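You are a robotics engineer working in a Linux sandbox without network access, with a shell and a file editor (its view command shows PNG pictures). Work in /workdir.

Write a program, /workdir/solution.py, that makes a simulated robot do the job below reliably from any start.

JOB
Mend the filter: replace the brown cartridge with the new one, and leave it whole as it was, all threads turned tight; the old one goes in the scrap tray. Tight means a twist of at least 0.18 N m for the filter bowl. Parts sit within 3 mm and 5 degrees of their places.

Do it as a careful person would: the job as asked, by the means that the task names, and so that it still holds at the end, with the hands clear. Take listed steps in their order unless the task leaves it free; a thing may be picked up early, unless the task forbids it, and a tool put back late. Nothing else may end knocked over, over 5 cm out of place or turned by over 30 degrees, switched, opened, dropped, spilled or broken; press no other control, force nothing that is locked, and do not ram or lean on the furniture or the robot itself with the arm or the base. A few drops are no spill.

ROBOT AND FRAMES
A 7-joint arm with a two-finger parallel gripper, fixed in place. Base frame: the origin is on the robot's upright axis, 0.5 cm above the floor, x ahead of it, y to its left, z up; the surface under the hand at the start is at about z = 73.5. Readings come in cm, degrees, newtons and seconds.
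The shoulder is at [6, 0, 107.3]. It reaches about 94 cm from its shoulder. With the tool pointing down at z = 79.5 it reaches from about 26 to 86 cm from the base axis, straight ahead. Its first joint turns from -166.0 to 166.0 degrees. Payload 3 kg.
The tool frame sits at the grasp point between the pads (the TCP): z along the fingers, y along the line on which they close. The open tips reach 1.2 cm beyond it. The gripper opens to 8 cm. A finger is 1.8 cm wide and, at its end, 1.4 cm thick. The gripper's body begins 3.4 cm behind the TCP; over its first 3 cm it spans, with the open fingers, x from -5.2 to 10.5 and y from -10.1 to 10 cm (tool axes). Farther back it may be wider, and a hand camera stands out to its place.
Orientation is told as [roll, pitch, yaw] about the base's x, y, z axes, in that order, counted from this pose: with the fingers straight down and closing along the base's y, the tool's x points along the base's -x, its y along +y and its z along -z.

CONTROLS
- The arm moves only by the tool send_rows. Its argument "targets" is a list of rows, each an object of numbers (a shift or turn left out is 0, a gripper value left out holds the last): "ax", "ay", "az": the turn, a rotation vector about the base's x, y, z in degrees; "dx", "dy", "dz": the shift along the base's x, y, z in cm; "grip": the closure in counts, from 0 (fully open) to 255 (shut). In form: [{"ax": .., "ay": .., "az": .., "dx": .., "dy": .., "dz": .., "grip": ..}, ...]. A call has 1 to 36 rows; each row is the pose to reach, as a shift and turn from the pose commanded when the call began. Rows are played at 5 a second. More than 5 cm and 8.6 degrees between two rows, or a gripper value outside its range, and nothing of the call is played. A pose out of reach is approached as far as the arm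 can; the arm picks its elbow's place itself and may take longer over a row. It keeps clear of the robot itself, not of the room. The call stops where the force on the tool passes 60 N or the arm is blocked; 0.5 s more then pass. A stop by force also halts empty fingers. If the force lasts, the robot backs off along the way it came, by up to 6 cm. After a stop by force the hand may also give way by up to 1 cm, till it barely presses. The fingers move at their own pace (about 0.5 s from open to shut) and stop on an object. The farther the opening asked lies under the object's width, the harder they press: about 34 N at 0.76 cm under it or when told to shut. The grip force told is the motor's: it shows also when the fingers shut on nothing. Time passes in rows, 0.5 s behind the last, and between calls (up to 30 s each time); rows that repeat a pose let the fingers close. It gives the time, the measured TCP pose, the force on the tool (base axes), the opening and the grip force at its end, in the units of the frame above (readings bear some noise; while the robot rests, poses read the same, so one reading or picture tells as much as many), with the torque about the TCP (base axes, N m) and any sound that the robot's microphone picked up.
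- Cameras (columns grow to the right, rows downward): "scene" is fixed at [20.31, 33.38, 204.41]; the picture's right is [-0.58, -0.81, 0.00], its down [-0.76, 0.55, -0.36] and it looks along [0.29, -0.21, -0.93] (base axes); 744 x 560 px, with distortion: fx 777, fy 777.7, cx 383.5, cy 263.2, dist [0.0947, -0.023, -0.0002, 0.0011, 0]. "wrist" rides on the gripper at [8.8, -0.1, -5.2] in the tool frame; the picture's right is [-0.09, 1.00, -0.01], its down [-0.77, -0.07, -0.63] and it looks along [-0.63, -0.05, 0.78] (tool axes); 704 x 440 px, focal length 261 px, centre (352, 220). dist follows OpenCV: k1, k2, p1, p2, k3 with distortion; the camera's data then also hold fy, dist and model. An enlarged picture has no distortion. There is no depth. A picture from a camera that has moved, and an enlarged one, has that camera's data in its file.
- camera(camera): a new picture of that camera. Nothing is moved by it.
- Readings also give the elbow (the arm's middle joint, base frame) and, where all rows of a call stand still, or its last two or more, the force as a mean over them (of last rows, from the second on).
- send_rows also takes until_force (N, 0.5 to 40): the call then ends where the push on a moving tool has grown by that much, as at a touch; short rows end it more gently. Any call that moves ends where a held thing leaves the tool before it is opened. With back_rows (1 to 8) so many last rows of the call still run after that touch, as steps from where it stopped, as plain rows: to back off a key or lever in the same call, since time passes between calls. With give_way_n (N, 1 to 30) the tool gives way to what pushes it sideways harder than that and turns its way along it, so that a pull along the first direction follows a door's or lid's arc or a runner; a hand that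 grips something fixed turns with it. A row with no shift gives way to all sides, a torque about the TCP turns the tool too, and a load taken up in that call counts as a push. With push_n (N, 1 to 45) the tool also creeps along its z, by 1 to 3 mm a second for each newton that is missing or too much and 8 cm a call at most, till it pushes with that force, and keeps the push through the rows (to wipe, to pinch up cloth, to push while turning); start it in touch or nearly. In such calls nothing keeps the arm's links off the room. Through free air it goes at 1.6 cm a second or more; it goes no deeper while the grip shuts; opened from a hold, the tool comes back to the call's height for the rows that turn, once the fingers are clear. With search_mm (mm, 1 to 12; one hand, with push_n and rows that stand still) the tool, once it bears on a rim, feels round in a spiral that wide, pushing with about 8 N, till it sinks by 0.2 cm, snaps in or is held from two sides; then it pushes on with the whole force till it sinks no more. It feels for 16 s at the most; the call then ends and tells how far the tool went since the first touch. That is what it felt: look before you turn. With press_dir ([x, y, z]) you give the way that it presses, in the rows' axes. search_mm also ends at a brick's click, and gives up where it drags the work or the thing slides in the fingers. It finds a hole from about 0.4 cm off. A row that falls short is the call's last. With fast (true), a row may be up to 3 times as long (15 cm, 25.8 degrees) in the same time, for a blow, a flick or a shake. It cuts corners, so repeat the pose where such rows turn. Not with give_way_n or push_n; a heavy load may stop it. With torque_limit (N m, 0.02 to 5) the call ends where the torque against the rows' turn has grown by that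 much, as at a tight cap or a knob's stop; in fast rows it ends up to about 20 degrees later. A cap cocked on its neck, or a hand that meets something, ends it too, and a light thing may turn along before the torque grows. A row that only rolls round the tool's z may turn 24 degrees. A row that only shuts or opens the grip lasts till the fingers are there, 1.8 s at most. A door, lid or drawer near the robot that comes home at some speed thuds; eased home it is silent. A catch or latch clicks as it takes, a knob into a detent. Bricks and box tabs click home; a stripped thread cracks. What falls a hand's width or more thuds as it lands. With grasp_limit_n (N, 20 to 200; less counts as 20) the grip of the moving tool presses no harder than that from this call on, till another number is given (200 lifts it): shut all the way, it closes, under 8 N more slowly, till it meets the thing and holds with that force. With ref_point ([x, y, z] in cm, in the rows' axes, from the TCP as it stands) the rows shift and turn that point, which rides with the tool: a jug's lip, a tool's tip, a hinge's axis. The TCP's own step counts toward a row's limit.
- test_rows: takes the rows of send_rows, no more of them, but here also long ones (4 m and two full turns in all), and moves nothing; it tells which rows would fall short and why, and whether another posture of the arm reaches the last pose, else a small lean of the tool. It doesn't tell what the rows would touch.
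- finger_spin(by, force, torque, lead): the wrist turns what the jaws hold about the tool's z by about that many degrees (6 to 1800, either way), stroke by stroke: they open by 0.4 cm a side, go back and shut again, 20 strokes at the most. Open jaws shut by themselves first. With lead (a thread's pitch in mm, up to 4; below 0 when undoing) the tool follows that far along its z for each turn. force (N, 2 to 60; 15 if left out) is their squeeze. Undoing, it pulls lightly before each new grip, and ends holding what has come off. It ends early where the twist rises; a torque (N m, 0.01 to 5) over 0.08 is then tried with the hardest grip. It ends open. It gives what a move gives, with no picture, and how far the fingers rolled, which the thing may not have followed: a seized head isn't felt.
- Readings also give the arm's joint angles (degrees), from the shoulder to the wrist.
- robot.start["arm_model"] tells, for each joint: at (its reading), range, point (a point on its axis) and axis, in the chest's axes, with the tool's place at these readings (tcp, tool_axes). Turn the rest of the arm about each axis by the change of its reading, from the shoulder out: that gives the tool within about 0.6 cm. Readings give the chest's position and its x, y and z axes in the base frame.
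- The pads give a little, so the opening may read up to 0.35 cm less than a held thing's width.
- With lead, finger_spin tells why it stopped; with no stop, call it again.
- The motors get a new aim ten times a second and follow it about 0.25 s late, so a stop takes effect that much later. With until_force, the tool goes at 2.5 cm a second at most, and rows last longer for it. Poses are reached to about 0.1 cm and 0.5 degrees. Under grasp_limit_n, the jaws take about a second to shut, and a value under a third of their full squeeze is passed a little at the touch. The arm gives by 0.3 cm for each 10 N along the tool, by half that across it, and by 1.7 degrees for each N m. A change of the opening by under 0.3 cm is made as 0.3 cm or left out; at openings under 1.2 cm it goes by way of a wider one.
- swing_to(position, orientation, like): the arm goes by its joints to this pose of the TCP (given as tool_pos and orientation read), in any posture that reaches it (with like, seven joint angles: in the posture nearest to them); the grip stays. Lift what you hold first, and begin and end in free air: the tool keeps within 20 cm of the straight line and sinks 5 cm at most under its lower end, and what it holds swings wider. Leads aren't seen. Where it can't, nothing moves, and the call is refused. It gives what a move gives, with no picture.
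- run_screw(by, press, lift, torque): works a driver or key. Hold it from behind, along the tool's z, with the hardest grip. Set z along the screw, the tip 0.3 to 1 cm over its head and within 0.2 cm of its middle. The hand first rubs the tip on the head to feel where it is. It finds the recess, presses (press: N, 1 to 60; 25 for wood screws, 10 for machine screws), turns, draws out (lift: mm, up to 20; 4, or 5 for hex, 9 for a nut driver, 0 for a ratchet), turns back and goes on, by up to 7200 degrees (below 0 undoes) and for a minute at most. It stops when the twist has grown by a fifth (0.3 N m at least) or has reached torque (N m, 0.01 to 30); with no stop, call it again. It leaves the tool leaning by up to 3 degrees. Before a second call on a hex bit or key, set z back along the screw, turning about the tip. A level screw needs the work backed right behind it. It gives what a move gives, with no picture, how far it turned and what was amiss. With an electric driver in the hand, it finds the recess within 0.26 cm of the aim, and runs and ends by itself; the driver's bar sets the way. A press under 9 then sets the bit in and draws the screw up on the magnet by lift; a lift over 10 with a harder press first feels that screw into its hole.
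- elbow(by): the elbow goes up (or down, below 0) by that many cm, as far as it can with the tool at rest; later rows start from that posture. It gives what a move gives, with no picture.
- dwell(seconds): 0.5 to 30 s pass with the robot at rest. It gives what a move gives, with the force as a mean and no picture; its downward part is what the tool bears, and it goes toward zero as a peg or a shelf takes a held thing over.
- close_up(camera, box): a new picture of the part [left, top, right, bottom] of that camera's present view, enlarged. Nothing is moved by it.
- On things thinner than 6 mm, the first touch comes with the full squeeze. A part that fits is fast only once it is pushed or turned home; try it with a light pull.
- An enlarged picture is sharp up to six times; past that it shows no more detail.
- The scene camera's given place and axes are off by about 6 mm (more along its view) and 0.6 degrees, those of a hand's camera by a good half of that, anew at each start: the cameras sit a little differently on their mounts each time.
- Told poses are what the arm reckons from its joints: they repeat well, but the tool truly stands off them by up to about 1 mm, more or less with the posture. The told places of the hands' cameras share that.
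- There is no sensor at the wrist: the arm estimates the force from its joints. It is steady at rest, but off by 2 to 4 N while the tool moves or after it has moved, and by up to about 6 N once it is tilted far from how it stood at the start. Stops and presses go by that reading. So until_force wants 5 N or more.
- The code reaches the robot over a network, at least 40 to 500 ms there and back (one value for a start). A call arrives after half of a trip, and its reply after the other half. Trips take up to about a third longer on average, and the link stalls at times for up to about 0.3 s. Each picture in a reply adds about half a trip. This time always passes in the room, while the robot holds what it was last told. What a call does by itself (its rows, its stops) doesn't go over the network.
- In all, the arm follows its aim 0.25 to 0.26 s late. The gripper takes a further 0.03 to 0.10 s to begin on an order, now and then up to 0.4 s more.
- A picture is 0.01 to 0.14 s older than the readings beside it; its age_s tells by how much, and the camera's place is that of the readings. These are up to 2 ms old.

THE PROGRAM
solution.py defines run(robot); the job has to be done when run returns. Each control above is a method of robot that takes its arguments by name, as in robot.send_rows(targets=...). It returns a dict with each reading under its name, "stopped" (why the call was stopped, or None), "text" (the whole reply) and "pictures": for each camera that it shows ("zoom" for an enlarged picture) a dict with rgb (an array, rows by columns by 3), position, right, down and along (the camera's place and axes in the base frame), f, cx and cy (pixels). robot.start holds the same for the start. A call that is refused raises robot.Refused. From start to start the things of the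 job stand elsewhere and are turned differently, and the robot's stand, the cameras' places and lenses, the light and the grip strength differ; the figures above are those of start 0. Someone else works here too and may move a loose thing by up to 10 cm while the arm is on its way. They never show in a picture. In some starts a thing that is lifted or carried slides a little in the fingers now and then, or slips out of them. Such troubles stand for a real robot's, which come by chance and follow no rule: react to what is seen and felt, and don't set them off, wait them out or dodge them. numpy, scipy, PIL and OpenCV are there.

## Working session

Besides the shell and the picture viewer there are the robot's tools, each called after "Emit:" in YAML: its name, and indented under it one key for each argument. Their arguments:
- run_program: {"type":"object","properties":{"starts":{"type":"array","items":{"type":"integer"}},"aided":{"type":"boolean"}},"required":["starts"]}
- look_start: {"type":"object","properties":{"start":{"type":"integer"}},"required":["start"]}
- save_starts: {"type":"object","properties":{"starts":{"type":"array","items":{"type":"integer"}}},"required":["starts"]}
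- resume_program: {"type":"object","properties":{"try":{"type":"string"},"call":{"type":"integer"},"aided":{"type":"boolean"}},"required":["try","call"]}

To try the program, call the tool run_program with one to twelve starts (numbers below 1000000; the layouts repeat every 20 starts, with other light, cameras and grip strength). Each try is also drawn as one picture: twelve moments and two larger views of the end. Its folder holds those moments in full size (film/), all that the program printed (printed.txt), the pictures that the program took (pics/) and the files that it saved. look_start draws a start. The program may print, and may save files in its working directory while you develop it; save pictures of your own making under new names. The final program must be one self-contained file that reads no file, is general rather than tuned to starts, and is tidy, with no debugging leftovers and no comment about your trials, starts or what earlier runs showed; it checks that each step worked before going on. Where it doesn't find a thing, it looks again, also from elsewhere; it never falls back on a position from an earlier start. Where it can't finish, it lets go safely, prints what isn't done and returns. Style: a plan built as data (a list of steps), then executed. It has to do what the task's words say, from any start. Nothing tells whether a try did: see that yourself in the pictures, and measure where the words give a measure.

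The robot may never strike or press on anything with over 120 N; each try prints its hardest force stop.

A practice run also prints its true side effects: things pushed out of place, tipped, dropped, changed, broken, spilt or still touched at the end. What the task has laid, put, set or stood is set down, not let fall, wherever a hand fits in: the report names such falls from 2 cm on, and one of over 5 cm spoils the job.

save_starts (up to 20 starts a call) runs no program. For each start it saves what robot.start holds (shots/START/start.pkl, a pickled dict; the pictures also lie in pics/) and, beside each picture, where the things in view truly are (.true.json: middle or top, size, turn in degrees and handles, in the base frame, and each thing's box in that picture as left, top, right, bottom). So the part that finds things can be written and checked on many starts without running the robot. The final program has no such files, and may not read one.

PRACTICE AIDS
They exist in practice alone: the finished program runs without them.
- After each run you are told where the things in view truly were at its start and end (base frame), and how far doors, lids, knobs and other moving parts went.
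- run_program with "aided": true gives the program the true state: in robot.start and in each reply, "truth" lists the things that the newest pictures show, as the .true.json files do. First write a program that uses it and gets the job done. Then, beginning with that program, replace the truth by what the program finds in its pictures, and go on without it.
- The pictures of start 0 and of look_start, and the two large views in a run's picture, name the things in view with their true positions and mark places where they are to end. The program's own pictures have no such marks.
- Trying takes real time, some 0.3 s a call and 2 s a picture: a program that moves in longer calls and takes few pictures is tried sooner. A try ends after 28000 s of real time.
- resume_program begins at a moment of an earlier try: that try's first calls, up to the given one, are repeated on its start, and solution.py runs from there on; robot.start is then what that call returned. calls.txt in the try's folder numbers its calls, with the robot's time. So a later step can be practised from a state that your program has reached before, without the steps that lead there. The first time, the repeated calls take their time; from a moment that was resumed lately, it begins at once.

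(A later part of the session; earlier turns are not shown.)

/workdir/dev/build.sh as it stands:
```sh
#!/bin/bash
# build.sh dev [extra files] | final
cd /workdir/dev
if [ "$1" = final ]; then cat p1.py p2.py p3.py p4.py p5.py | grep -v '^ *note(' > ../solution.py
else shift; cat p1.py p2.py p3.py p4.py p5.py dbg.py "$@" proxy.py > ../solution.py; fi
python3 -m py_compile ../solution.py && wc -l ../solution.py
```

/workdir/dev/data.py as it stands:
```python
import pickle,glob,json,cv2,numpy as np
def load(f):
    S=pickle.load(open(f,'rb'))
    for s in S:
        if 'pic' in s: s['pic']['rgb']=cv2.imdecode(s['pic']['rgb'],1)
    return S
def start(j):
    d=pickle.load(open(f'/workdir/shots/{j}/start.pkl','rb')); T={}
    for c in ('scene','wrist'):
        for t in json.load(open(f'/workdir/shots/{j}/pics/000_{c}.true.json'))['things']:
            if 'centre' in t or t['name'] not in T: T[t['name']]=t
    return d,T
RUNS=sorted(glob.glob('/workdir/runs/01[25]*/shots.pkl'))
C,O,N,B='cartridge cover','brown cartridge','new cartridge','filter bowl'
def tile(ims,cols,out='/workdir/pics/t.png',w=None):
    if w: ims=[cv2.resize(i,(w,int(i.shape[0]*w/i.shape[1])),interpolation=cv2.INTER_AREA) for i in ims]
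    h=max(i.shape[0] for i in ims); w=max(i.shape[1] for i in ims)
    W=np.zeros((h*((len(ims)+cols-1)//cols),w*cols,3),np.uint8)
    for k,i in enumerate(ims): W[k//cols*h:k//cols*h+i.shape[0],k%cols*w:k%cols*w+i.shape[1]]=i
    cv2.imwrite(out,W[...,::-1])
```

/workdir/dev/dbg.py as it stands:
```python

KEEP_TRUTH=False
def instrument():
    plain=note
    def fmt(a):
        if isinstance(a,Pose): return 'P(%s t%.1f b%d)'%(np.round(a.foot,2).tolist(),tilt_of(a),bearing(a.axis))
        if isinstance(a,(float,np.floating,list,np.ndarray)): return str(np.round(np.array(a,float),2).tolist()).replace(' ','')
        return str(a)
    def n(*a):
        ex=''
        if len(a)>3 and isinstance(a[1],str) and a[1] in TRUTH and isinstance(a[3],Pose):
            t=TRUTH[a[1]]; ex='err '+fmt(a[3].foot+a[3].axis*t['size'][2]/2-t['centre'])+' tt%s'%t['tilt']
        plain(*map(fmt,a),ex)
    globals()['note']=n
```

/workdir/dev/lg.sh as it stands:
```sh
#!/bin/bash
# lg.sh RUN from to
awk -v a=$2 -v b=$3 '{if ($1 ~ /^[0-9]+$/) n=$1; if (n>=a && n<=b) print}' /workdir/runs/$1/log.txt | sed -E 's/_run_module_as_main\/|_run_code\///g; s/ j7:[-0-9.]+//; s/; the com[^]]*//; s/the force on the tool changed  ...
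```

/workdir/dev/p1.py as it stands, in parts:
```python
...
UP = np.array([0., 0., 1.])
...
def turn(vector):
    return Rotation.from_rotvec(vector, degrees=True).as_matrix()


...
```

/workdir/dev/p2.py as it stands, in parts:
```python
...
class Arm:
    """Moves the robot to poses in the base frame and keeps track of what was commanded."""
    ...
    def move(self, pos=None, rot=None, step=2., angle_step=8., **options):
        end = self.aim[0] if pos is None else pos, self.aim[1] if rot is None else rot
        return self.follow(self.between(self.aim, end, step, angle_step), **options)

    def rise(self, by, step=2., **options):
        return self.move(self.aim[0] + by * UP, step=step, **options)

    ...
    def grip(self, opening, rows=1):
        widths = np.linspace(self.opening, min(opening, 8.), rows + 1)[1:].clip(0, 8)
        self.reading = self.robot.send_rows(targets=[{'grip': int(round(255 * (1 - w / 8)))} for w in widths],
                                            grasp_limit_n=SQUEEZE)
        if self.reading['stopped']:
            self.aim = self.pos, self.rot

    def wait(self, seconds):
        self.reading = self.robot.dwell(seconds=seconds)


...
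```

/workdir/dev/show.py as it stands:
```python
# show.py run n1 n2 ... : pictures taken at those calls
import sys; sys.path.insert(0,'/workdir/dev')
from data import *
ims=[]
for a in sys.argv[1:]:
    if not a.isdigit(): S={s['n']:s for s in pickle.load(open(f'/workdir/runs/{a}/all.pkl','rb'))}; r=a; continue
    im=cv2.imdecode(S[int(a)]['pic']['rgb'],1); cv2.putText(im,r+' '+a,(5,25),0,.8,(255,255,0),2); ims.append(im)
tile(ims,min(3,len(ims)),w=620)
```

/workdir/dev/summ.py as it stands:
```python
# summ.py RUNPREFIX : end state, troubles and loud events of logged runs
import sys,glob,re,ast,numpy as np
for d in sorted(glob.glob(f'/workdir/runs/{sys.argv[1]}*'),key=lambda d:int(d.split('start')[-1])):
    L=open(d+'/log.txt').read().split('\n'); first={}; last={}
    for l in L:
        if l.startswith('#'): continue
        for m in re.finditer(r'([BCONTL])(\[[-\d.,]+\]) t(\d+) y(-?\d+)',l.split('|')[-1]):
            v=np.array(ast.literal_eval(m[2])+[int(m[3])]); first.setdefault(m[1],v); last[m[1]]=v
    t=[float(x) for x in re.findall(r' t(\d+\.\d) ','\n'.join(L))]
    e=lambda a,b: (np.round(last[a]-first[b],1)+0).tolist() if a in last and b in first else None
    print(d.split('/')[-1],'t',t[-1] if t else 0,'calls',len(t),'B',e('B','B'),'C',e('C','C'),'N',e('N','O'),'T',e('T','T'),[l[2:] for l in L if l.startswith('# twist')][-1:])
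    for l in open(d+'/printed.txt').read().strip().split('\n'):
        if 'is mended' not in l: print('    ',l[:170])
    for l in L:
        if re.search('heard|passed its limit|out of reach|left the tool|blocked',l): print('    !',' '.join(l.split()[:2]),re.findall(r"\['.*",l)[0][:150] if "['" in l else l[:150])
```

```bash
cd /workdir && python3 dev/summ.py 031
```

```text
031_start68 t 586.0 calls 292 B [-7.4, -18.8, -4.2, 0.0] C [-0.2, -17.3, -11.1, 0.0] N [0.0, 0.1, 0.0, 0.0] T [0.0, 0.0, 0.0, 0.0] []
     Trying to take the cover off and stand it aside: the arm was stopped: stopped in row 13: the force on the tool passed its limit at 87 N (the readings are from after the s
     Trying to put the cover back on: the cartridge cover is not where it was.
     Trying to put the cover back on: the cartridge cover is not where it was.
     Trying to put the cover back on: the cartridge cover is not where it was.
     Trying to put the cover back on: the cartridge cover is not where it was.
     Trying to put the cover back on: the cartridge cover is nowhere to be seen.
     Trying to put the cover back on: the cartridge cover is not where it was.
     Trying to put the cover back on: the cartridge cover is not where it was.
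     Trying to put the cover back on: the arm was stopped: stopped in row 23: the force on the tool passed its limit at 92 N (the readings are from after the stop); the comman
     Not done: put the cover back on; put the bowl back on; screw the bowl tight; see that the brown cartridge is still in the tray; move the hand clear.
    ! 95 park/set_down/travel ['stopped in row 13: the force on the tool passed its limit at 87 N (the readings '] | C[62.2,24.9,78.9] t1 y-55 B[59.7,19.9,79.6] t0 y-177
    ! 108 park/set_down/travel ['stopped in row 4: the force on the tool passed its limit at 60 N (the readings a'] | C[61.6,24.4,79.0] t0 y-55 B[58.9,18.9,79.6] t0 y-176
    ! 309 pick_up/grasp/travel ['stopped in row 23: the force on the tool passed its limit at 92 N (the readings '] | B[59.1,20.6,79.6] t0 y162
031_start69 t 424.3 calls 258 B [0.0, 0.0, 0.0, 0.0] C [0.0, 0.0, 0.0, 0.0] N [0.0, 0.0, 0.0, 0.0] T [0.0, 0.0, 0.0, 0.0] ['twist 0.73 0.08 ']
031_start70 t 476.0 calls 275 B [0.0, 0.0, 0.0, 0.0] C [0.0, -0.1, 0.0, 0.0] N [0.0, -0.1, 0.0, 0.0] T [0.1, 0.0, 0.0, 0.0] ['twist 0.75 0.09 ']
031_start71 t 482.1 calls 254 B [0.0, 0.0, 0.0, 0.0] C [0.0, 0.1, 0.0, 0.0] N [0.0, 0.1, 0.0, 0.0] T [0.0, 0.0, 0.0, 0.0] ['twist 0.64 0.08 ']
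031_start72 t 448.1 calls 277 B [0.0, 0.0, 0.0, 0.0] C [-0.1, 0.0, 0.0, 0.0] N [-0.1, 0.0, 0.0, 0.0] T [0.0, 0.0, 0.0, 0.0] ['twist 1.01 0.01 ']
     Trying to put the new cartridge in: the new cartridge is not where it was.
     Trying to put the bowl back on: the filter bowl slipped out of the fingers.
    ! 191 install/fit_load/travel ['stopped in row 6: the held thing left the tool; the commanded pose is now the me'] | B[51.2,43.0,79.4] t0 y-158
031_start73 t 424.4 calls 246 B [0.0, 0.0, 0.0, 0.0] C [0.1, 0.0, 0.0, 0.0] N [0.0, 0.0, 0.0, 0.0] T [0.0, 0.0, 0.0, 0.0] ['twist 1.39 0.03 ']
031_start74 t 431.4 calls 261 B [0.0, 0.0, 0.0, 0.0] C [-0.1, 0.0, 0.0, 0.0] N [-0.1, 0.0, 0.0, 0.0] T [0.0, 0.0, 0.0, 0.0] ['twist 0.72 -0.04 ']
031_start75 t 606.0 calls 318 B [0.0, 0.0, 0.0, 0.0] C [0.0, 0.1, 0.0, 0.0] N [0.0, 0.0, 0.0, 0.0] T [0.1, 0.0, 0.0, 0.0] ['twist 0.92 0.07 ']
     Trying to put the new cartridge in: the new cartridge is not where it was.
     Trying to put the new cartridge in: the new cartridge does not sit right.
031_start76 t 482.9 calls 276 B [0.0, 0.0, 0.0, 0.0] C [0.0, 0.1, 0.0, 0.0] N [0.1, 0.0, 0.0, 0.0] T [0.0, 0.0, 0.0, 0.0] ['twist 1.11 0.04 ']
031_start77 t 476.1 calls 250 B [0.0, 0.0, 0.0, 0.0] C [-0.1, -0.1, 0.0, 0.0] N [0.0, -0.1, 0.0, 0.0] T [0.0, 0.1, 0.0, 0.0] ['twist 0.89 0.01 ']
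031_start78 t 465.3 calls 239 B [0.0, 0.0, 0.0, 0.0] C [-0.1, 0.1, 0.0, 0.0] N [0.0, 0.1, 0.0, 0.0] T [0.0, 0.0, 0.0, 0.0] ['twist 1.07 0.07 ']
031_start79 t 377.5 calls 240 B [0.0, 0.0, 0.0, 0.0] C [0.1, 0.0, 0.0, 0.0] N [0.0, 0.0, 0.0, 0.0] T [0.0, 0.0, 0.0, 0.0] ['twist 0.94 -0.31 ']
```

```bash
cd /workdir/dev && ./lg.sh 031_start68 66 128 | cut -c1-215 | grep -v "let_go"
```

```text
66 remove_bowl/park/set_down  n=1 t146.2 [61.53,24.46,87.54] [-0.2,-0.1,24.0] F[-0.3,0.8,-1.0] Tz-0.13 w3.39 g27.9 | B[61.6,24.5,81.6] t0 y-170
67 park/set_down/lower  until=6 n=17 t149.8 [61.58,24.51,85.61] [-0.2,-0.1,24.0] F[-1.1,0.4,1.8] Tz-0.01 w3.39 g28.3 ['stopped in row 13: touch; the co'] | B[61.6,24.6,79.6] t0 y-170
73 park/set_down/hand wrist | B[62.2,23.0,81.3] t1 y-171
# near B 0.37 P([62.36, 22.92, 73.65] t0.0 b0) err [0.16,-0.08,-1.65] tt1
74 park/set_down/grip  grasp=30 n=1 t158.8 [61.55,24.47,87.2] [-0.2,0.0,23.9] F[-1.1,0.5,-0.4] Tz-0.13 w8.01 g0.1 | B[62.5,22.5,81.2] t1 y-171
75 park/set_down/wait dwell secon=2 t161.7 [61.55,24.47,87.2] [-0.2,0.0,23.9] F[-1.1,0.5,-0.4] Tz-0.13 w8.01 g0.1 | B[62.5,22.4,81.2] t1 y-171
76 park/set_down/hand wrist | 
# near B 0.37 P([62.53, 22.37, 73.63] t0.0 b0) err [0.03,-0.03,-1.57] tt1
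77 park/set_down/grip  grasp=30 n=1 t163.5 [61.55,24.48,87.2] [-0.2,0.0,23.9] F[-1.1,0.4,-0.3] Tz-0.14 w8.01 g0.1 | 
78 park/set_down/wait dwell secon=2 t166.4 [61.55,24.47,87.2] [-0.2,0.0,23.9] F[-1.0,0.5,-0.4] Tz-0.13 w8.01 g0.0 | 
79 remove_bowl/park/set_down  n=2 t167.7 [61.52,24.49,90.26] [-0.2,0.0,23.9] F[-0.4,0.5,-0.2] Tz0.04 w8.01 g0.1 | B[62.4,22.4,84.3] t1 y-171
# pick C 6.83 P([66.52, 39.41, 84.72] t0.0 b0) err [0.02,0.01,0.02] tt0
80 pick_up/grasp/grip  grasp=30 n=1 t170.2 [61.57,24.52,90.29] [-0.2,-0.1,23.9] F[-0.8,0.7,1.2] Tz0.06 w5.0 g0.1 | B[61.7,23.8,79.6] t0 y-170
81 pick_up/grasp/travel  n=9 t173.0 [66.49,39.39,91.37] [0.0,0.2,32.6] F[-1.5,-0.9,0.3] Tz-0.17 w5.0 g0.1 | 
82 grasp/see_again/hand wrist | 
# on filter C 0.86 P([66.51, 39.41, 84.73] t0.0 b0) err [0.01,0.01,0.03] tt0
83 remove_cover/pick_up/grasp  n=1 t174.9 [66.48,39.39,91.36] [0.0,0.2,32.6] F[-1.4,-0.8,0.3] Tz-0.17 w5.0 g0.2 | 
84 remove_cover/pick_up/grasp  until=8 n=4 t177.4 [66.5,39.44,87.4] [0.0,0.2,32.6] F[-0.7,-0.1,1.6] Tz-0.02 w5.0 g0.0 | 
85 grasp/see_again/hand wrist | 
# on filter C 0.75 P([66.55, 39.42, 84.71] t0.0 b0) err [0.05,0.02,0.01] tt0
86 pick_up/grasp/grip  grasp=30 n=1 t180.7 [66.47,39.39,87.43] [0.0,0.1,32.6] F[-0.7,-0.5,1.4] Tz-0.04 w1.33 g27.1 | 
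# tipping [-42.94,-42.94,-29.55,-29.55] 
87 remove_cover/peel_cover  n=13 t184.2 [65.81,40.43,87.99] [-26.1,-0.3,32.9] F[-0.4,-0.4,1.2] Tz-0.16 w1.33 g26.9 | C[66.2,40.0,86.7] t26 y-45 O[66.6,39.4,81.6] t0 y-46
88 remove_cover/peel_cover  n=4 t186.0 [65.81,40.37,90.27] [-26.0,-0.4,32.8] F[-1.1,-0.8,0.0] Tz-0.12 w1.33 g27.0 | C[66.2,39.9,89.0] t26 y-45
89 remove_cover/peel_cover  until=10 n=2 t188.3 [68.31,42.02,90.2] [-26.0,-0.3,32.8] F[-0.4,-0.1,1.4] Tz0.02 w1.33 g26.5 | C[68.7,41.5,88.9] t26 y-45
90 remove_cover/peel_cover/hand wrist | C[68.7,41.6,89.0] t26 y-45
# on filter O 0.74 P([66.55, 39.39, 77.79] t0.0 b0) err [-0.05,-0.01,0.09] tt0
91 remove_cover/peel_cover  n=4 t190.9 [68.26,42.13,90.22] [0.1,-0.1,32.5] F[-0.9,0.5,0.1] Tz0.2 w1.33 g27.0 | C[68.3,42.2,88.8] t0 y-46
92 park/look_at_load/hand wrist | C[68.4,42.1,88.9] t0 y-46
# load C 0.66 P([68.43, 42.06, 87.55] t0.2 b-120) err [0.02,-0.05,-0.05] tt0
93 park/look_round/hand wrist | 
94 park/look_round/scene scene | 
# near N 0.77 P([78.62, 26.23, 73.48] t0.0 b0) err [0.02,0.03,-0.12] tt0
95 park/set_down/travel  n=13 t196.8 [62.12,24.9,80.34] [-1.3,-0.5,23.6] F[-0.4,0.3,3.8] Tz0.01 w1.33 g26.2 ['stopped in row 13: the force on the tool passed its limit at 87 N (the readings '] | C[62.2,24.9,78.9] t1
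96 make_safe/rise  until=15 n=1 t198.4 [62.13,24.87,81.78] [-1.3,-0.6,23.7] F[-1.1,-0.1,-1.5] Tz0.0 w1.33 g26.6 | C[62.2,24.9,80.3] t1 y-55
97 park/look_at_load/hand wrist | 
# load C 0.46 P([62.31, 24.94, 79.06] t1.5 b141) err [0.09,0.06,0.06] tt1
98 park/look_round/hand wrist | 
99 park/look_round/scene scene | 
# near N 0.01 P([78.89, 25.56, 73.64] t0.0 b0) err [0.29,-0.64,0.04] tt0
# near N 0.92 P([78.8, 25.08, 73.67] t0.0 b0) err [0.2,-1.12,0.07] tt0
100 park/set_down/travel  n=4 t202.7 [62.04,24.69,80.29] [-1.6,-0.1,24.1] F[-1.6,1.7,38.0] Tz0.03 w1.33 g26.3 | C[62.1,24.7,78.8] t2 y-55 B[59.6,19.9,79.8] t3 y-178
# astray 
101 set_down/look_at_load/hand wrist | B[59.6,19.9,79.7] t3 y-178
# load C 0.53 P([62.27, 24.73, 77.59] t4.2 b-169) err [0.07,0.01,0.08] tt2
102 make_safe/park/set_down  n=1 t204.7 [62.13,24.64,80.34] [-0.5,0.0,23.7] F[-2.0,1.2,38.3] Tz0.03 w1.33 g26.7 | C[62.2,24.7,78.9] t1 y-55 B[59.7,19.8,79.7] t3 y-178
103 park/set_down/lower  until=6 n=17 t206.3 [62.23,24.7,80.19] [-0.6,-0.2,23.7] F[-1.0,0.8,0.0] Tz-0.1 w1.33 g26.9 ['stopped in row 3: touch] | C[62.3,24.7,78.8] t1 y-55 B[59.1,19.8,79.6] t0 y-174
104 make_safe/rise  until=15 n=1 t207.9 [62.25,24.67,81.73] [-0.7,-0.1,23.6] F[-0.8,-0.5,-0.9] Tz-0.06 w1.33 g26.2 | C[62.3,24.7,80.3] t1 y-55
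105 park/look_at_load/hand wrist | 
# load C 0.44 P([62.41, 24.64, 79.03] t0.7 b129) err [0.09,-0.04,0.03] tt1
106 park/look_round/hand wrist | 
107 park/look_round/scene scene | 
# near N 0.18 P([78.96, 24.22, 73.69] t0.0 b0) err [0.36,-1.98,0.09] tt0
# near N 0.91 P([78.81, 25.08, 73.66] t0.0 b0) err [0.21,-1.12,0.06] tt0
108 park/set_down/travel  n=4 t211.9 [61.52,24.42,80.4] [-0.1,0.4,23.6] F[-1.0,-0.2,1.4] Tz-0.12 w1.33 g26.8 ['stopped in row 4: the force on the tool passed its limit at 60 N (the readings a'] | C[61.6,24.4,79.0] t
109 make_safe/rise  until=15 n=1 t213.4 [61.51,24.47,81.82] [-0.1,0.4,23.6] F[-0.7,-0.1,0.4] Tz-0.01 w1.33 g26.8 | C[61.6,24.5,80.4] t0 y-55
110 park/look_at_load/hand wrist | 
# load C 0.57 P([61.63, 24.41, 79.16] t0.3 b42) err [0.03,-0.09,0.06] tt0
111 park/look_round/hand wrist | 
112 park/look_round/scene scene | 
# near N 0.04 P([79.47, 24.62, 73.6] t0.0 b0) err [0.87,-1.58,0.0] tt0
# near N 0.91 P([78.8, 25.08, 73.67] t0.0 b0) err [0.2,-1.12,0.07] tt0
113 park/set_down/travel  n=4 t217.3 [61.48,24.38,78.26] [-0.1,0.4,23.7] F[-0.5,1.1,1.1] Tz-0.06 w1.33 g26.5 | C[61.5,24.4,76.8] t0 y-55 B[58.7,18.8,79.6] t0 y-177
114 set_down/look_at_load/hand wrist | B[58.6,18.8,79.6] t0 y-176
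# load C 0.66 P([61.62, 24.46, 75.57] t3.1 b-146) err [0.06,0.02,0.07] tt0
115 make_safe/park/set_down  n=1 t219.2 [61.45,24.39,78.29] [-0.1,0.4,23.6] F[-0.5,0.9,1.0] Tz-0.07 w1.33 g27.0 | 
116 park/set_down/lower  until=6 n=17 t222.7 [61.52,24.42,76.36] [-0.1,0.4,23.7] F[-0.3,-0.1,2.6] Tz0.02 w1.33 g26.1 ['stopped in row 13: touch; the co'] | C[61.6,24.5,74.9] t0 y-55
122 park/set_down/hand wrist | 
# near C 0.81 P([61.59, 24.46, 73.65] t0.0 b0) err [-0.01,-0.04,0.05] tt0
123 make_safe/park/set_down  n=2 t231.2 [61.46,24.39,81.05] [-0.1,0.3,23.6] F[0.0,0.1,-0.4] Tz-0.02 w4.87 g0.0 | 
124 make_safe/grip  grasp=30 n=1 t232.5 [61.47,24.39,81.04] [-0.1,0.3,23.6] F[0.1,0.2,-0.2] Tz-0.02 w6.37 g0.1 | 
125 make_safe/rise  until=15 n=2 t235.1 [61.49,24.38,85.04] [-0.1,0.3,23.7] F[0.5,-0.8,-1.6] Tz-0.02 w6.37 g0.1 | 
# pick O 0.0 P([66.52, 39.41, 77.74] t0.0 b0) err [-0.08,0.01,0.04] tt0
126 pick_up/grasp/grip  grasp=30 n=1 t236.5 [61.49,24.38,85.02] [-0.1,0.3,23.6] F[0.4,-0.9,-1.6] Tz-0.01 w7.46 g0.0 | 
127 pick_up/grasp/travel  n=10 t239.6 [66.43,39.33,88.09] [0.1,-0.2,33.3] F[0.4,-0.9,1.3] Tz0.05 w7.46 g0.0 | 
128 grasp/see_again/hand wrist | 
# on filter O 0.72 P([66.59, 39.34, 77.73] t0.0 b0) err [-0.01,-0.06,0.03] tt0
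```

View /workdir/runs/031_start68/film.png

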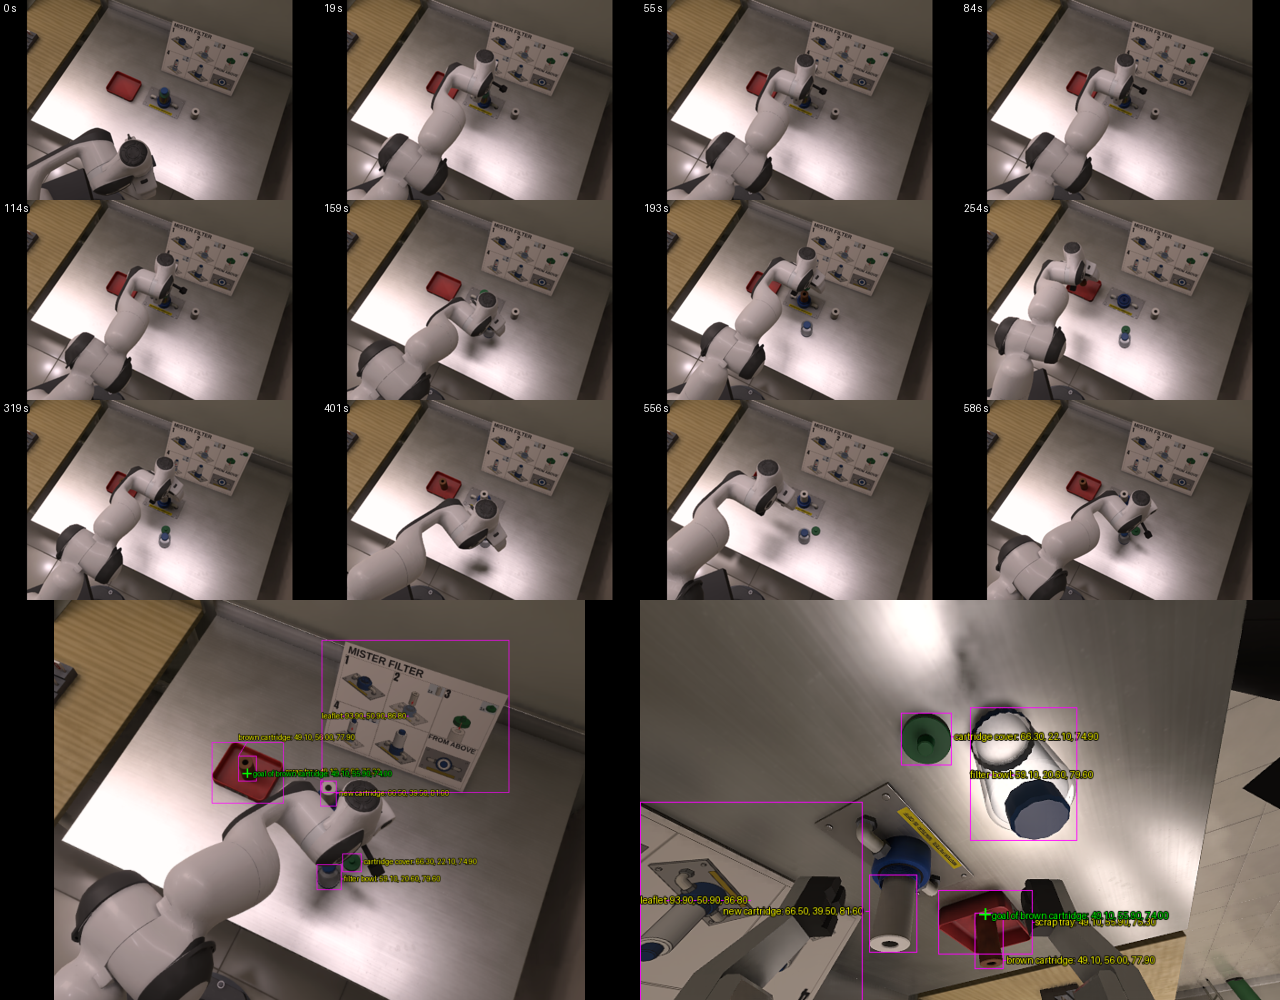

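```bash
cd /workdir/dev && ./lg.sh 031_start68 67 73 | cut -c1-215; cd ..; grep -l "set_down/wait" runs/*/log.txt; for f in $(grep -l "set_down/wait" runs/*/log.txt | grep -v 031_start68); do n=$(grep -m1 "set_down/wait" $f | cut -d' ' -f1); echo == $f; dev/lg.sh $(basename $(dirname $f)) $((n-7)) $((n+5)) | cut -c1-200; done
```

```text
67 park/set_down/lower  until=6 n=17 t149.8 [61.58,24.51,85.61] [-0.2,-0.1,24.0] F[-1.1,0.4,1.8] Tz-0.01 w3.39 g28.3 ['stopped in row 13: touch; the co'] | B[61.6,24.6,79.6] t0 y-170
68 set_down/let_go/rise  n=1 t150.9 [61.58,24.51,85.61] [-0.2,-0.1,24.0] F[-1.0,0.5,1.5] Tz-0.01 w3.39 g28.5 | 
69 set_down/let_go/grip  grasp=30 n=2 t152.7 [61.58,24.49,85.64] [-0.3,-0.1,23.9] F[-1.2,0.6,1.2] Tz-0.02 w4.2 g0.1 | B[61.7,24.3,79.7] t2 y-170
70 set_down/let_go/rise  n=1 t153.8 [61.56,24.47,85.82] [-0.3,-0.1,23.9] F[-1.3,0.8,-0.4] Tz-0.05 w4.2 g0.1 | B[61.6,24.3,79.9] t2 y-170
71 set_down/let_go/grip  grasp=30 n=3 t155.4 [61.56,24.48,85.83] [-0.2,0.0,23.9] F[-1.3,0.8,-0.7] Tz-0.08 w6.89 g0.0 | B[62.2,23.0,79.9] t1 y-170
72 park/set_down/let_go  n=1 t156.5 [61.54,24.47,87.25] [-0.2,0.0,23.9] F[-1.1,0.4,-0.5] Tz-0.13 w6.89 g0.0 | B[62.2,23.0,81.3] t1 y-170
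73 park/set_down/hand wrist | B[62.2,23.0,81.3] t1 y-171
# near B 0.37 P([62.36, 22.92, 73.65] t0.0 b0) err [0.16,-0.08,-1.65] tt1
runs/019_start3/log.txt
runs/031_start68/log.txt
== runs/019_start3/log.txt
181 set_down/lower/rise  until=6 n=10 t312.5 [54.08,23.78,86.64] [0.7,-34.9,25.7] F[-2.5,-0.5,4.4] Tz0.14 w3.56 g26.1 ['stopped in row 7: touch] | B[54.5,23.9,80.4] t7 y95
182 set_down/let_go/grip  grasp=30 n=2 t313.9 [54.03,23.78,86.62] [0.7,-34.9,25.7] F[-0.9,-1.3,3.7] Tz0.14 w4.36 g0.1 | B[54.1,23.7,80.1] t0 y94
183 set_down/let_go/rise  n=1 t314.8 [54.06,23.79,86.91] [0.7,-34.9,25.7] F[-1.8,-0.9,2.7] Tz0.03 w4.36 g0.0 | 
184 set_down/let_go/grip  grasp=30 n=3 t316.4 [54.06,23.79,86.9] [0.7,-34.9,25.7] F[-1.8,-1.0,2.7] Tz0.03 w7.04 g0.1 | 
185 pick_up/set_down/let_go  n=1 t317.3 [54.05,23.77,88.31] [0.7,-34.9,25.7] F[-1.7,0.3,2.2] Tz-0.01 w7.04 g0.1 | 
186 pick_up/set_down/hand wrist | 
# near B 0.32 P([53.21, 22.86, 74.39] t0.0 b0) err [-0.89,-0.84,0.49] tt0
187 pick_up/set_down/grip  grasp=30 n=1 t319.0 [54.07,23.78,88.31] [0.7,-34.9,25.7] F[-1.6,0.2,2.3] Tz0.0 w7.96 g0.1 | 
188 pick_up/set_down/wait dwell secon=2 t321.7 [54.07,23.78,88.31] [0.7,-34.9,25.7] F[-1.6,0.3,2.3] Tz0.0 w7.96 g0.1 | 
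189 pick_up/set_down/hand wrist | 
# near B 0.37 P([53.26, 23.06, 74.37] t0.0 b0) err [-0.84,-0.64,0.47] tt0
190 pick_up/set_down/grip  grasp=30 n=1 t323.2 [54.07,23.78,88.31] [0.7,-34.9,25.7] F[-1.6,0.3,2.2] Tz0.0 w7.96 g0.1 | 
191 pick_up/set_down/wait dwell secon=2 t325.9 [54.07,23.78,88.31] [0.7,-34.9,25.7] F[-1.6,0.2,2.2] Tz0.0 w7.96 g0.2 | 
192 install/pick_up/set_down  n=2 t327.1 [54.01,23.84,91.32] [0.7,-34.9,25.7] F[-2.6,-0.6,3.4] Tz0.02 w7.96 g0.0 | 
193 pick_up/locate/travel  n=9 t330.3 [39.5,20.54,104.09] [0.2,0.1,31.6] F[-0.7,0.1,-0.1] Tz-0.14 w7.96 g0.0 | 
```

```bash
cd /workdir; grep -H "let_go" runs/*/log.txt | grep -E "let_go  n=.*\| [BCON]\[|let_go/grip  grasp=30 n=3.*\| [BCON]\[" | sed -E 's/ F\[.*\|/ |/' | cut -c1-200 | head -60; ls runs | cut -d_ -f1 | uniq | tr '\n' ' '
```

```text
runs/016_start2/log.txt:178 install/let_go/grip  grasp=30 n=3 t266.8 [60.19,43.63,86.77] [0.0,-0.2,39.3] | C[60.4,43.7,85.8] t0 y-49
runs/017_start5/log.txt:78 set_down/let_go/grip  grasp=30 n=3 t132.2 [60.64,19.24,85.13] [0.0,-0.1,19.1] | B[61.0,17.7,79.2] t0 y8
runs/019_start2/log.txt:174 fit_load/let_go/grip  grasp=30 n=3 t271.4 [60.25,43.72,86.85] [-0.2,-8.5,39.2] | N[60.3,43.8,81.9] t0 y9 C[60.3,43.8,85.8] t0 y-26
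runs/020_start6/log.txt:199 fit_load/let_go/grip  grasp=30 n=3 t329.6 [75.68,27.84,86.07] [-4.8,16.9,63.7] | C[75.8,27.3,84.7] t0 y-129
runs/021_start22/log.txt:163 fit_load/let_go/grip  grasp=30 n=3 t232.1 [60.14,43.65,86.9] [0.2,-0.1,38.9] | N[60.4,43.7,81.9] t0 y39 C[60.3,43.7,85.8] t0 y-50
runs/022_start32/log.txt:104 remove_cover/let_go/grip  grasp=30 n=3 t162.7 [54.54,54.38,89.09] [0.2,0.1,48.0] | C[54.8,54.1,85.7] t0 y-41 O[54.7,54.2,81.4] t0 y-41
runs/022_start32/log.txt:142 remove_cover/let_go/grip  grasp=30 n=3 t213.4 [54.74,54.12,89.55] [-0.2,0.2,48.1] | C[54.6,54.3,85.7] t0 y-42 O[54.6,54.3,81.4] t0 y-42
runs/022_start33/log.txt:103 remove_cover/let_go/grip  grasp=30 n=3 t195.6 [63.79,-12.48,90.13] [0.0,-0.3,-12.2] | C[63.7,-10.9,88.0] t9 y-88 O[63.7,-11.4,83.8] t9 y-88
runs/022_start33/log.txt:104 _run_code/remove_cover/let_go  n=1 t196.7 [63.74,-12.46,91.55] [0.0,-0.3,-12.2] | C[59.9,-1.9,76.7] t119 y141 O[61.3,-5.5,78.6] t119 y141
runs/025_start41/log.txt:207 set_down/let_go/grip  grasp=30 n=3 t346.7 [41.98,-19.85,77.96] [-0.7,19.6,54.5] | O[41.1,-22.3,76.3] t90 y-27 T[37.1,-6.8,76.2] t0 y-126
runs/026_start52/log.txt:170 fit_load/let_go/grip  grasp=30 n=3 t244.7 [54.64,54.23,86.77] [0.0,-0.3,47.8] | N[54.7,54.2,81.4] t0 y30 C[54.7,54.2,85.7] t0 y-43
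runs/026_start55/log.txt:178 fit_load/let_go/grip  grasp=30 n=3 t345.6 [70.9,34.05,86.49] [0.1,0.0,27.7] | N[70.9,34.0,81.1] t0 y129 C[71.0,34.0,85.4] t0 y-53
runs/031_start68/log.txt:71 set_down/let_go/grip  grasp=30 n=3 t155.4 [61.56,24.48,85.83] [-0.2,0.0,23.9] | B[62.2,23.0,79.9] t1 y-170
runs/031_start68/log.txt:72 park/set_down/let_go  n=1 t156.5 [61.54,24.47,87.25] [-0.2,0.0,23.9] | B[62.2,23.0,81.3] t1 y-170
runs/031_start76/log.txt:185 fit_load/let_go/grip  grasp=30 n=3 t309.6 [53.31,50.01,86.53] [0.1,-0.1,46.9] | N[53.4,49.9,81.3] t0 y17
002 004 005 006 007 008 009 010 011 012 013 014 015 016 017 018 019 020 021 022 023 024 025 026 027 028 029 030 031 
```

```bash
cd /workdir; python3 dev/show.py 031_start68 65 73 76; dev/lg.sh 031_start68 52 66 | cut -c1-200
```

```text
52 unscrew/take_knob/grip  grasp=30 n=1 t117.3 [66.54,39.38,90.48] [0.2,0.1,136.1] F[-1.4,0.0,0.1] Tz0.07 w5.92 g0.1 | 
53 remove_bowl/unscrew/take_knob  n=1 t118.4 [66.52,39.42,90.55] [-0.3,-0.1,136.1] F[-0.8,-0.2,0.0] Tz0.03 w5.92 g0.1 | 
54 remove_bowl/unscrew/take_knob  n=8 t121.0 [66.54,39.5,90.55] [-0.4,-0.1,-42.7] F[-0.9,0.1,-0.6] Tz0.08 w5.92 g0.1 | 
55 take_knob/look_on_filter/hand wrist | 
# on filter B 0.55 P([66.48, 39.45, 78.63] t0.0 b0) err [-0.02,0.05,0.03] tt0
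56 remove_bowl/unscrew/take_knob  until=10 n=1 t122.9 [66.55,39.46,90.53] [-0.5,-0.1,-42.2] F[-1.1,-0.2,-0.6] Tz0.09 w5.92 g0.1 | 
57 unscrew/take_knob/grip  grasp=30 n=1 t125.0 [66.52,39.41,90.53] [-0.5,-0.1,-42.2] F[-0.4,0.3,-0.6] Tz0.09 w3.39 g26.0 | 
58 remove_bowl/unscrew/screw  grasp=50 n=22 t130.6 [66.52,39.47,90.61] [-0.3,0.0,136.0] F[0.0,-0.2,-0.1] Tz0.06 w3.39 g53.6 | B[66.5,39.5,84.6] t0 y-58
59 remove_bowl/unscrew/rise  until=8 n=4 t132.4 [66.52,39.48,91.41] [-0.2,0.0,135.9] F[-0.1,-0.1,-1.4] Tz0.11 w3.39 g53.5 | B[66.5,39.5,85.4] t0 y-58
60 remove_bowl/lift_off/rise  until=20 grasp=30 n=10 t137.2 [66.52,39.46,101.17] [-0.2,0.0,135.9] F[-1.9,-0.1,-1.7] Tz-0.02 w3.39 g27.7 | B[66.5,39.5,95.2] t0 y-58
61 park/look_at_load/hand wrist | 
# load B 0.49 P([66.6, 39.45, 89.29] t0.2 b-134) err [0.09,-0.06,0.09] tt0
62 park/look_round/hand wrist | 
63 park/look_round/scene scene | 
# near N 0.0 P([77.7, 24.49, 73.64] t0.0 b0) err [-0.9,-1.71,0.04] tt0
# near N 0.87 P([78.81, 25.07, 73.66] t0.0 b0) err [0.21,-1.13,0.06] tt0
64 park/set_down/travel  n=19 t144.3 [61.52,24.46,87.54] [-0.2,-0.1,23.9] F[-0.2,0.9,-0.9] Tz-0.14 w3.39 g28.2 | B[61.5,24.5,81.6] t0 y-170
65 set_down/look_at_load/hand wrist | 
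# load B 0.59 P([61.57, 24.43, 75.61] t0.2 b140) err [0.05,-0.06,0.01] tt0
66 remove_bowl/park/set_down  n=1 t146.2 [61.53,24.46,87.54] [-0.2,-0.1,24.0] F[-0.3,0.8,-1.0] Tz-0.13 w3.39 g27.9 | B[61.6,24.5,81.6] t0 y-170
```

View /workdir/pics/t.png

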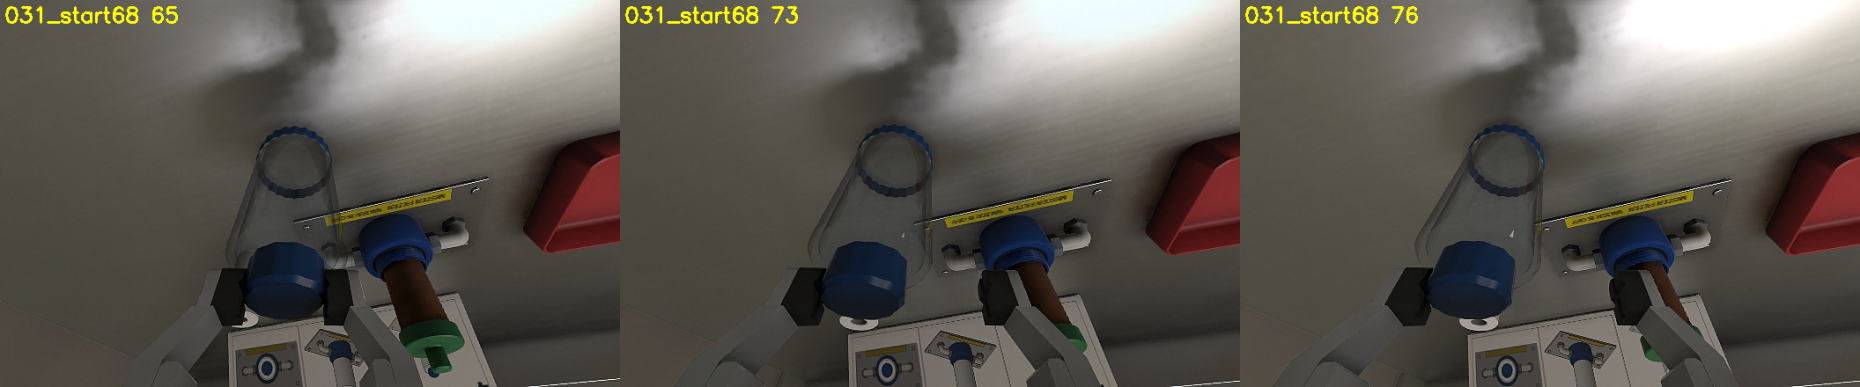

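```bash
cd /workdir; dev/lg.sh 017_start5 74 86 | cut -c1-220; grep -n "" runs/031_start68/calls.txt | sed -n 66,82p; for f in runs/01[0-6]*/log.txt; do grep -H -i "stick\|cling" $f; done | head; grep -il "stick\|cling" runs/*/printed.txt
```

```text
74 remove_bowl/park/set_down  n=1 t125.6 [60.62,19.27,86.84] [0.1,0.0,19.1] F[2.4,2.2,-3.0] Tz0.08 w3.28 g28.6 | 
75 set_down/lower/rise  until=6 n=10 t128.0 [60.74,19.21,84.91] [0.1,0.0,19.1] F[2.5,0.6,-1.0] Tz0.1 w3.28 g28.7 ['stopped in row 9: touch] | B[60.7,19.2,79.2] t0 y9
76 set_down/let_go/grip  grasp=30 n=2 t129.5 [60.65,19.25,84.94] [0.0,-0.1,19.1] F[1.9,0.3,-1.1] Tz0.23 w4.09 g0.0 | B[60.7,19.0,79.2] t1 y8
77 set_down/let_go/rise  n=1 t130.4 [60.64,19.24,85.15] [0.0,-0.1,19.1] F[2.1,-0.1,-2.6] Tz0.2 w4.09 g0.1 | B[60.7,19.0,79.5] t1 y8
78 set_down/let_go/grip  grasp=30 n=3 t132.2 [60.64,19.24,85.13] [0.0,-0.1,19.1] F[2.0,-0.1,-2.1] Tz0.23 w6.79 g0.1 | B[61.0,17.7,79.2] t0 y8
79 park/set_down/let_go  n=1 t133.0 [60.62,19.25,86.59] [0.0,0.0,19.1] F[2.7,0.2,-0.5] Tz0.07 w6.79 g0.0 | 
80 park/set_down/hand wrist | 
# near B 0.6 P([61.07, 17.68, 73.36] t0.0 b0) err [0.07,-0.02,-0.04] tt0
81 remove_bowl/park/set_down  n=2 t134.2 [60.61,19.24,89.61] [0.1,-0.1,19.1] F[1.1,-0.5,-2.0] Tz-0.02 w6.79 g0.1 | 
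82 pick_up/grasp/grip  grasp=30 n=1 t135.8 [60.62,19.23,89.6] [0.1,-0.1,19.1] F[1.0,-0.4,-2.2] Tz-0.01 w4.78 g0.0 | 
83 pick_up/grasp/travel  n=10 t138.4 [60.52,36.77,90.71] [-0.1,-0.1,34.1] F[2.1,1.6,-1.7] Tz0.19 w4.78 g0.0 | 
84 pick_up/grasp/hand wrist | 
# on filter C 0.7 P([60.67, 36.73, 84.09] t0.0 b0) err [0.07,0.03,0.04] tt0
85 remove_cover/pick_up/grasp  n=1 t139.4 [60.53,36.74,90.69] [0.0,-0.1,34.0] F[2.1,1.5,-2.0] Tz0.19 w4.78 g0.0 | 
86 remove_cover/pick_up/grasp  until=8 n=4 t141.6 [60.57,36.69,86.7] [0.0,-0.1,34.0] F[1.0,0.9,-1.9] Tz0.12 w4.78 g0.1 | 
66:66 146.2 s send_rows
67:67 149.8 s send_rows
68:68 150.9 s send_rows
69:69 152.7 s send_rows
70:70 153.8 s send_rows
71:71 155.4 s send_rows
72:72 156.5 s send_rows
73:73 157.1 s camera
74:74 158.8 s send_rows
75:75 161.7 s dwell
76:76 162.1 s camera
77:77 163.5 s send_rows
78:78 166.4 s dwell
79:79 167.7 s send_rows
80:80 170.2 s send_rows
81:81 173.0 s send_rows
82:82 173.4 s camera
```

```bash
cd /workdir/dev; cat > x1.py <<'EOF'

KEEP_TRUTH=True
def run(robot):
    arm=Arm(robot)
    for a in range(12):
        arm.wait(3); robot.camera(camera='wrist')
EOF
./build.sh dev x1.py
```

```text
1631 ../solution.py
```

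Emit:
resume_program:
  try: "031_start68"
  call: 72
  aided: true

```text
start 68: the program ran to its end; ended at 213 s after 24 calls; force stops 0; side effects: the hand isn't clear of fl bowl; picture: runs/032_start68/film.png
truly, at the start (base frame, cm): new cartridge middle [78.6, 26.2, 77.5], turned -41.0 degrees; cartridge cover middle [66.5, 39.4, 86.0], turned -46.0 degrees; filter bowl middle [66.5, 39.4, 83.8], turned -46.0 degrees; brown cartridge middle [66.5, 39.4, 81.6], turned -46.0 degrees; scrap tray top [49.1, 55.9, 74.0], turned -47.0 degrees
truly, at the end (base frame, cm): new cartridge middle [78.6, 26.2, 77.5], turned -41.0 degrees; cartridge cover middle [66.5, 39.4, 86.0], turned -46.0 degrees; filter bowl middle [61.9, 22.2, 79.6], turned -149.0 degrees; brown cartridge middle [66.5, 39.4, 81.6], turned -46.0 degrees; scrap tray top [49.1, 55.9, 74.0], turned -47.0 degrees; scrap tray middle [49.1, 55.9, 75.3], turned -47.0 degrees; leaflet middle [93.9, 50.9, 86.8], turned -44.0 degrees
```

```bash
cd /workdir; cut -c1-200 runs/032_start68/log.txt
```

```text
N[78.6,26.2,77.5] t0 y-41 C[66.5,39.4,86.0] t0 y-46 B[62.2,23.0,81.3] t1 y-170 O[66.5,39.4,81.6] t0 y-46 T[49.1,55.9,75.3] t0 y-47 L[93.9,50.9,86.8] t0 y-44
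1 _run_module_as_main/_run_code/wait dwell secon=3 t160.6 [61.54,24.47,87.24] [-0.2,0.0,23.9] F[-1.1,0.5,-0.5] Tz-0.13 w6.89 g0.0 j7:4.8 | B[62.2,23.0,81.3] t1 y-171
2 _run_module_as_main/_run_code camera camer=wrist | 
3 _run_module_as_main/_run_code/wait dwell secon=3 t165.2 [61.54,24.46,87.24] [-0.2,0.0,23.9] F[-1.1,0.4,-0.5] Tz-0.13 w6.89 g0.2 j7:4.8 | 
4 _run_module_as_main/_run_code camera camer=wrist | 
5 _run_module_as_main/_run_code/wait dwell secon=3 t169.9 [61.54,24.47,87.24] [-0.2,0.0,23.9] F[-1.1,0.4,-0.4] Tz-0.12 w6.89 g0.1 j7:4.8 | 
6 _run_module_as_main/_run_code camera camer=wrist | 
7 _run_module_as_main/_run_code/wait dwell secon=3 t174.5 [61.54,24.46,87.24] [-0.2,0.0,23.9] F[-1.1,0.4,-0.3] Tz-0.12 w6.89 g0.1 j7:4.8 | B[62.2,22.9,81.3] t1 y-171
8 _run_module_as_main/_run_code camera camer=wrist | 
9 _run_module_as_main/_run_code/wait dwell secon=3 t179.2 [61.54,24.46,87.24] [-0.2,0.0,23.9] F[-1.1,0.5,-0.3] Tz-0.13 w6.89 g0.1 j7:4.8 | 
10 _run_module_as_main/_run_code camera camer=wrist | B[62.2,22.9,81.3] t0 y-171
11 _run_module_as_main/_run_code/wait dwell secon=3 t183.9 [61.54,24.47,87.24] [-0.2,0.0,23.9] F[-1.2,0.4,-0.4] Tz-0.12 w6.89 g0.1 j7:4.8 | B[62.3,22.9,81.3] t0 y-171
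12 _run_module_as_main/_run_code camera camer=wrist | 
13 _run_module_as_main/_run_code/wait dwell secon=3 t188.6 [61.54,24.47,87.24] [-0.2,0.0,23.9] F[-1.2,0.4,-0.3] Tz-0.13 w6.89 g0.0 j7:4.8 | 
14 _run_module_as_main/_run_code camera camer=wrist | 
15 _run_module_as_main/_run_code/wait dwell secon=3 t193.2 [61.54,24.46,87.24] [-0.2,0.0,23.9] F[-1.0,0.4,-0.3] Tz-0.12 w6.89 g0.0 j7:4.8 | 
16 _run_module_as_main/_run_code camera camer=wrist | 
17 _run_module_as_main/_run_code/wait dwell secon=3 t197.9 [61.54,24.46,87.24] [-0.2,0.0,23.9] F[-1.1,0.5,-0.4] Tz-0.12 w6.89 g0.0 j7:4.8 | 
18 _run_module_as_main/_run_code camera camer=wrist | 
19 _run_module_as_main/_run_code/wait dwell secon=3 t202.6 [61.54,24.47,87.28] [-0.3,-0.1,23.9] F[-1.2,0.5,0.9] Tz-0.13 w6.89 g0.0 j7:4.8 | B[61.9,22.2,79.6] t0 y-149
20 _run_module_as_main/_run_code camera camer=wrist | 
21 _run_module_as_main/_run_code/wait dwell secon=3 t207.3 [61.54,24.47,87.28] [-0.3,-0.1,23.9] F[-1.2,0.5,0.9] Tz-0.14 w6.89 g0.1 j7:4.8 | 
22 _run_module_as_main/_run_code camera camer=wrist | 
23 _run_module_as_main/_run_code/wait dwell secon=3 t211.9 [61.54,24.47,87.28] [-0.3,-0.1,23.9] F[-1.2,0.4,0.9] Tz-0.13 w6.89 g0.2 j7:4.8 | 
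24 _run_module_as_main/_run_code camera camer=wrist | 
```

```bash
cd /workdir/dev; cat > x1.py <<'EOF'

KEEP_TRUTH=True
def run(robot):
    arm=Arm(robot)
    for d in (.2,.35,.5):
        arm.rise(-d); arm.rise(d+.5); arm.rise(-.5)
    arm.move(rot=turn(10*UP)@arm.aim[1]); arm.rise(.5); arm.rise(-.5)
    arm.grip(0); arm.grip(4.2); arm.rise(.5); arm.rise(-.5)
EOF
./build.sh dev x1.py
```

```text
1633 ../solution.py
```

Emit:
resume_program:
  try: "031_start68"
  call: 69
  aided: true

```text
start 68: the program ran to its end; ended at 173 s after 16 calls; force stops 0; side effects: fl bowl is still touched; picture: runs/033_start68/film.png
truly, at the start (base frame, cm): new cartridge middle [78.6, 26.2, 77.5], turned -41.0 degrees; cartridge cover middle [66.5, 39.4, 86.0], turned -46.0 degrees; filter bowl middle [66.5, 39.4, 83.8], turned -46.0 degrees; brown cartridge middle [66.5, 39.4, 81.6], turned -46.0 degrees; scrap tray top [49.1, 55.9, 74.0], turned -47.0 degrees
truly, at the end (base frame, cm): new cartridge middle [78.6, 26.2, 77.5], turned -41.0 degrees; cartridge cover middle [66.5, 39.4, 86.0], turned -46.0 degrees; filter bowl middle [61.3, 24.6, 79.7], turned -161.0 degrees; brown cartridge middle [66.5, 39.4, 81.6], turned -46.0 degrees; scrap tray top [49.1, 55.9, 74.0], turned -47.0 degrees; scrap tray middle [49.1, 55.9, 75.3], turned -47.0 degrees; leaflet middle [93.9, 50.9, 86.8], turned -44.0 degrees
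```

Emit:
resume_program:
  try: "017_start5"
  call: 76
  aided: true

```text
start 5: the program ran to its end; ended at 143 s after 16 calls; force stops 0; side effects: fl bowl is still touched; picture: runs/034_start5/film.png
truly, at the start (base frame, cm): new cartridge middle [78.7, 23.2, 77.1], turned -103.0 degrees; cartridge cover middle [60.6, 36.7, 85.3], turned -41.0 degrees; filter bowl middle [60.6, 36.7, 83.2], turned -41.0 degrees; brown cartridge middle [60.6, 36.7, 81.1], turned -41.0 degrees; scrap tray top [40.0, 53.1, 73.8], turned -27.0 degrees
truly, at the end (base frame, cm): new cartridge middle [78.7, 23.2, 77.1], turned -103.0 degrees; cartridge cover middle [60.6, 36.7, 85.3], turned -41.0 degrees; filter bowl middle [60.6, 19.2, 79.4], turned 10.0 degrees; brown cartridge middle [60.6, 36.7, 81.1], turned -41.0 degrees; scrap tray top [40.0, 53.1, 73.8], turned -27.0 degrees; scrap tray middle [40.0, 53.1, 75.2], turned -27.0 degrees; leaflet middle [83.1, 56.4, 85.8], turned -50.0 degrees
```

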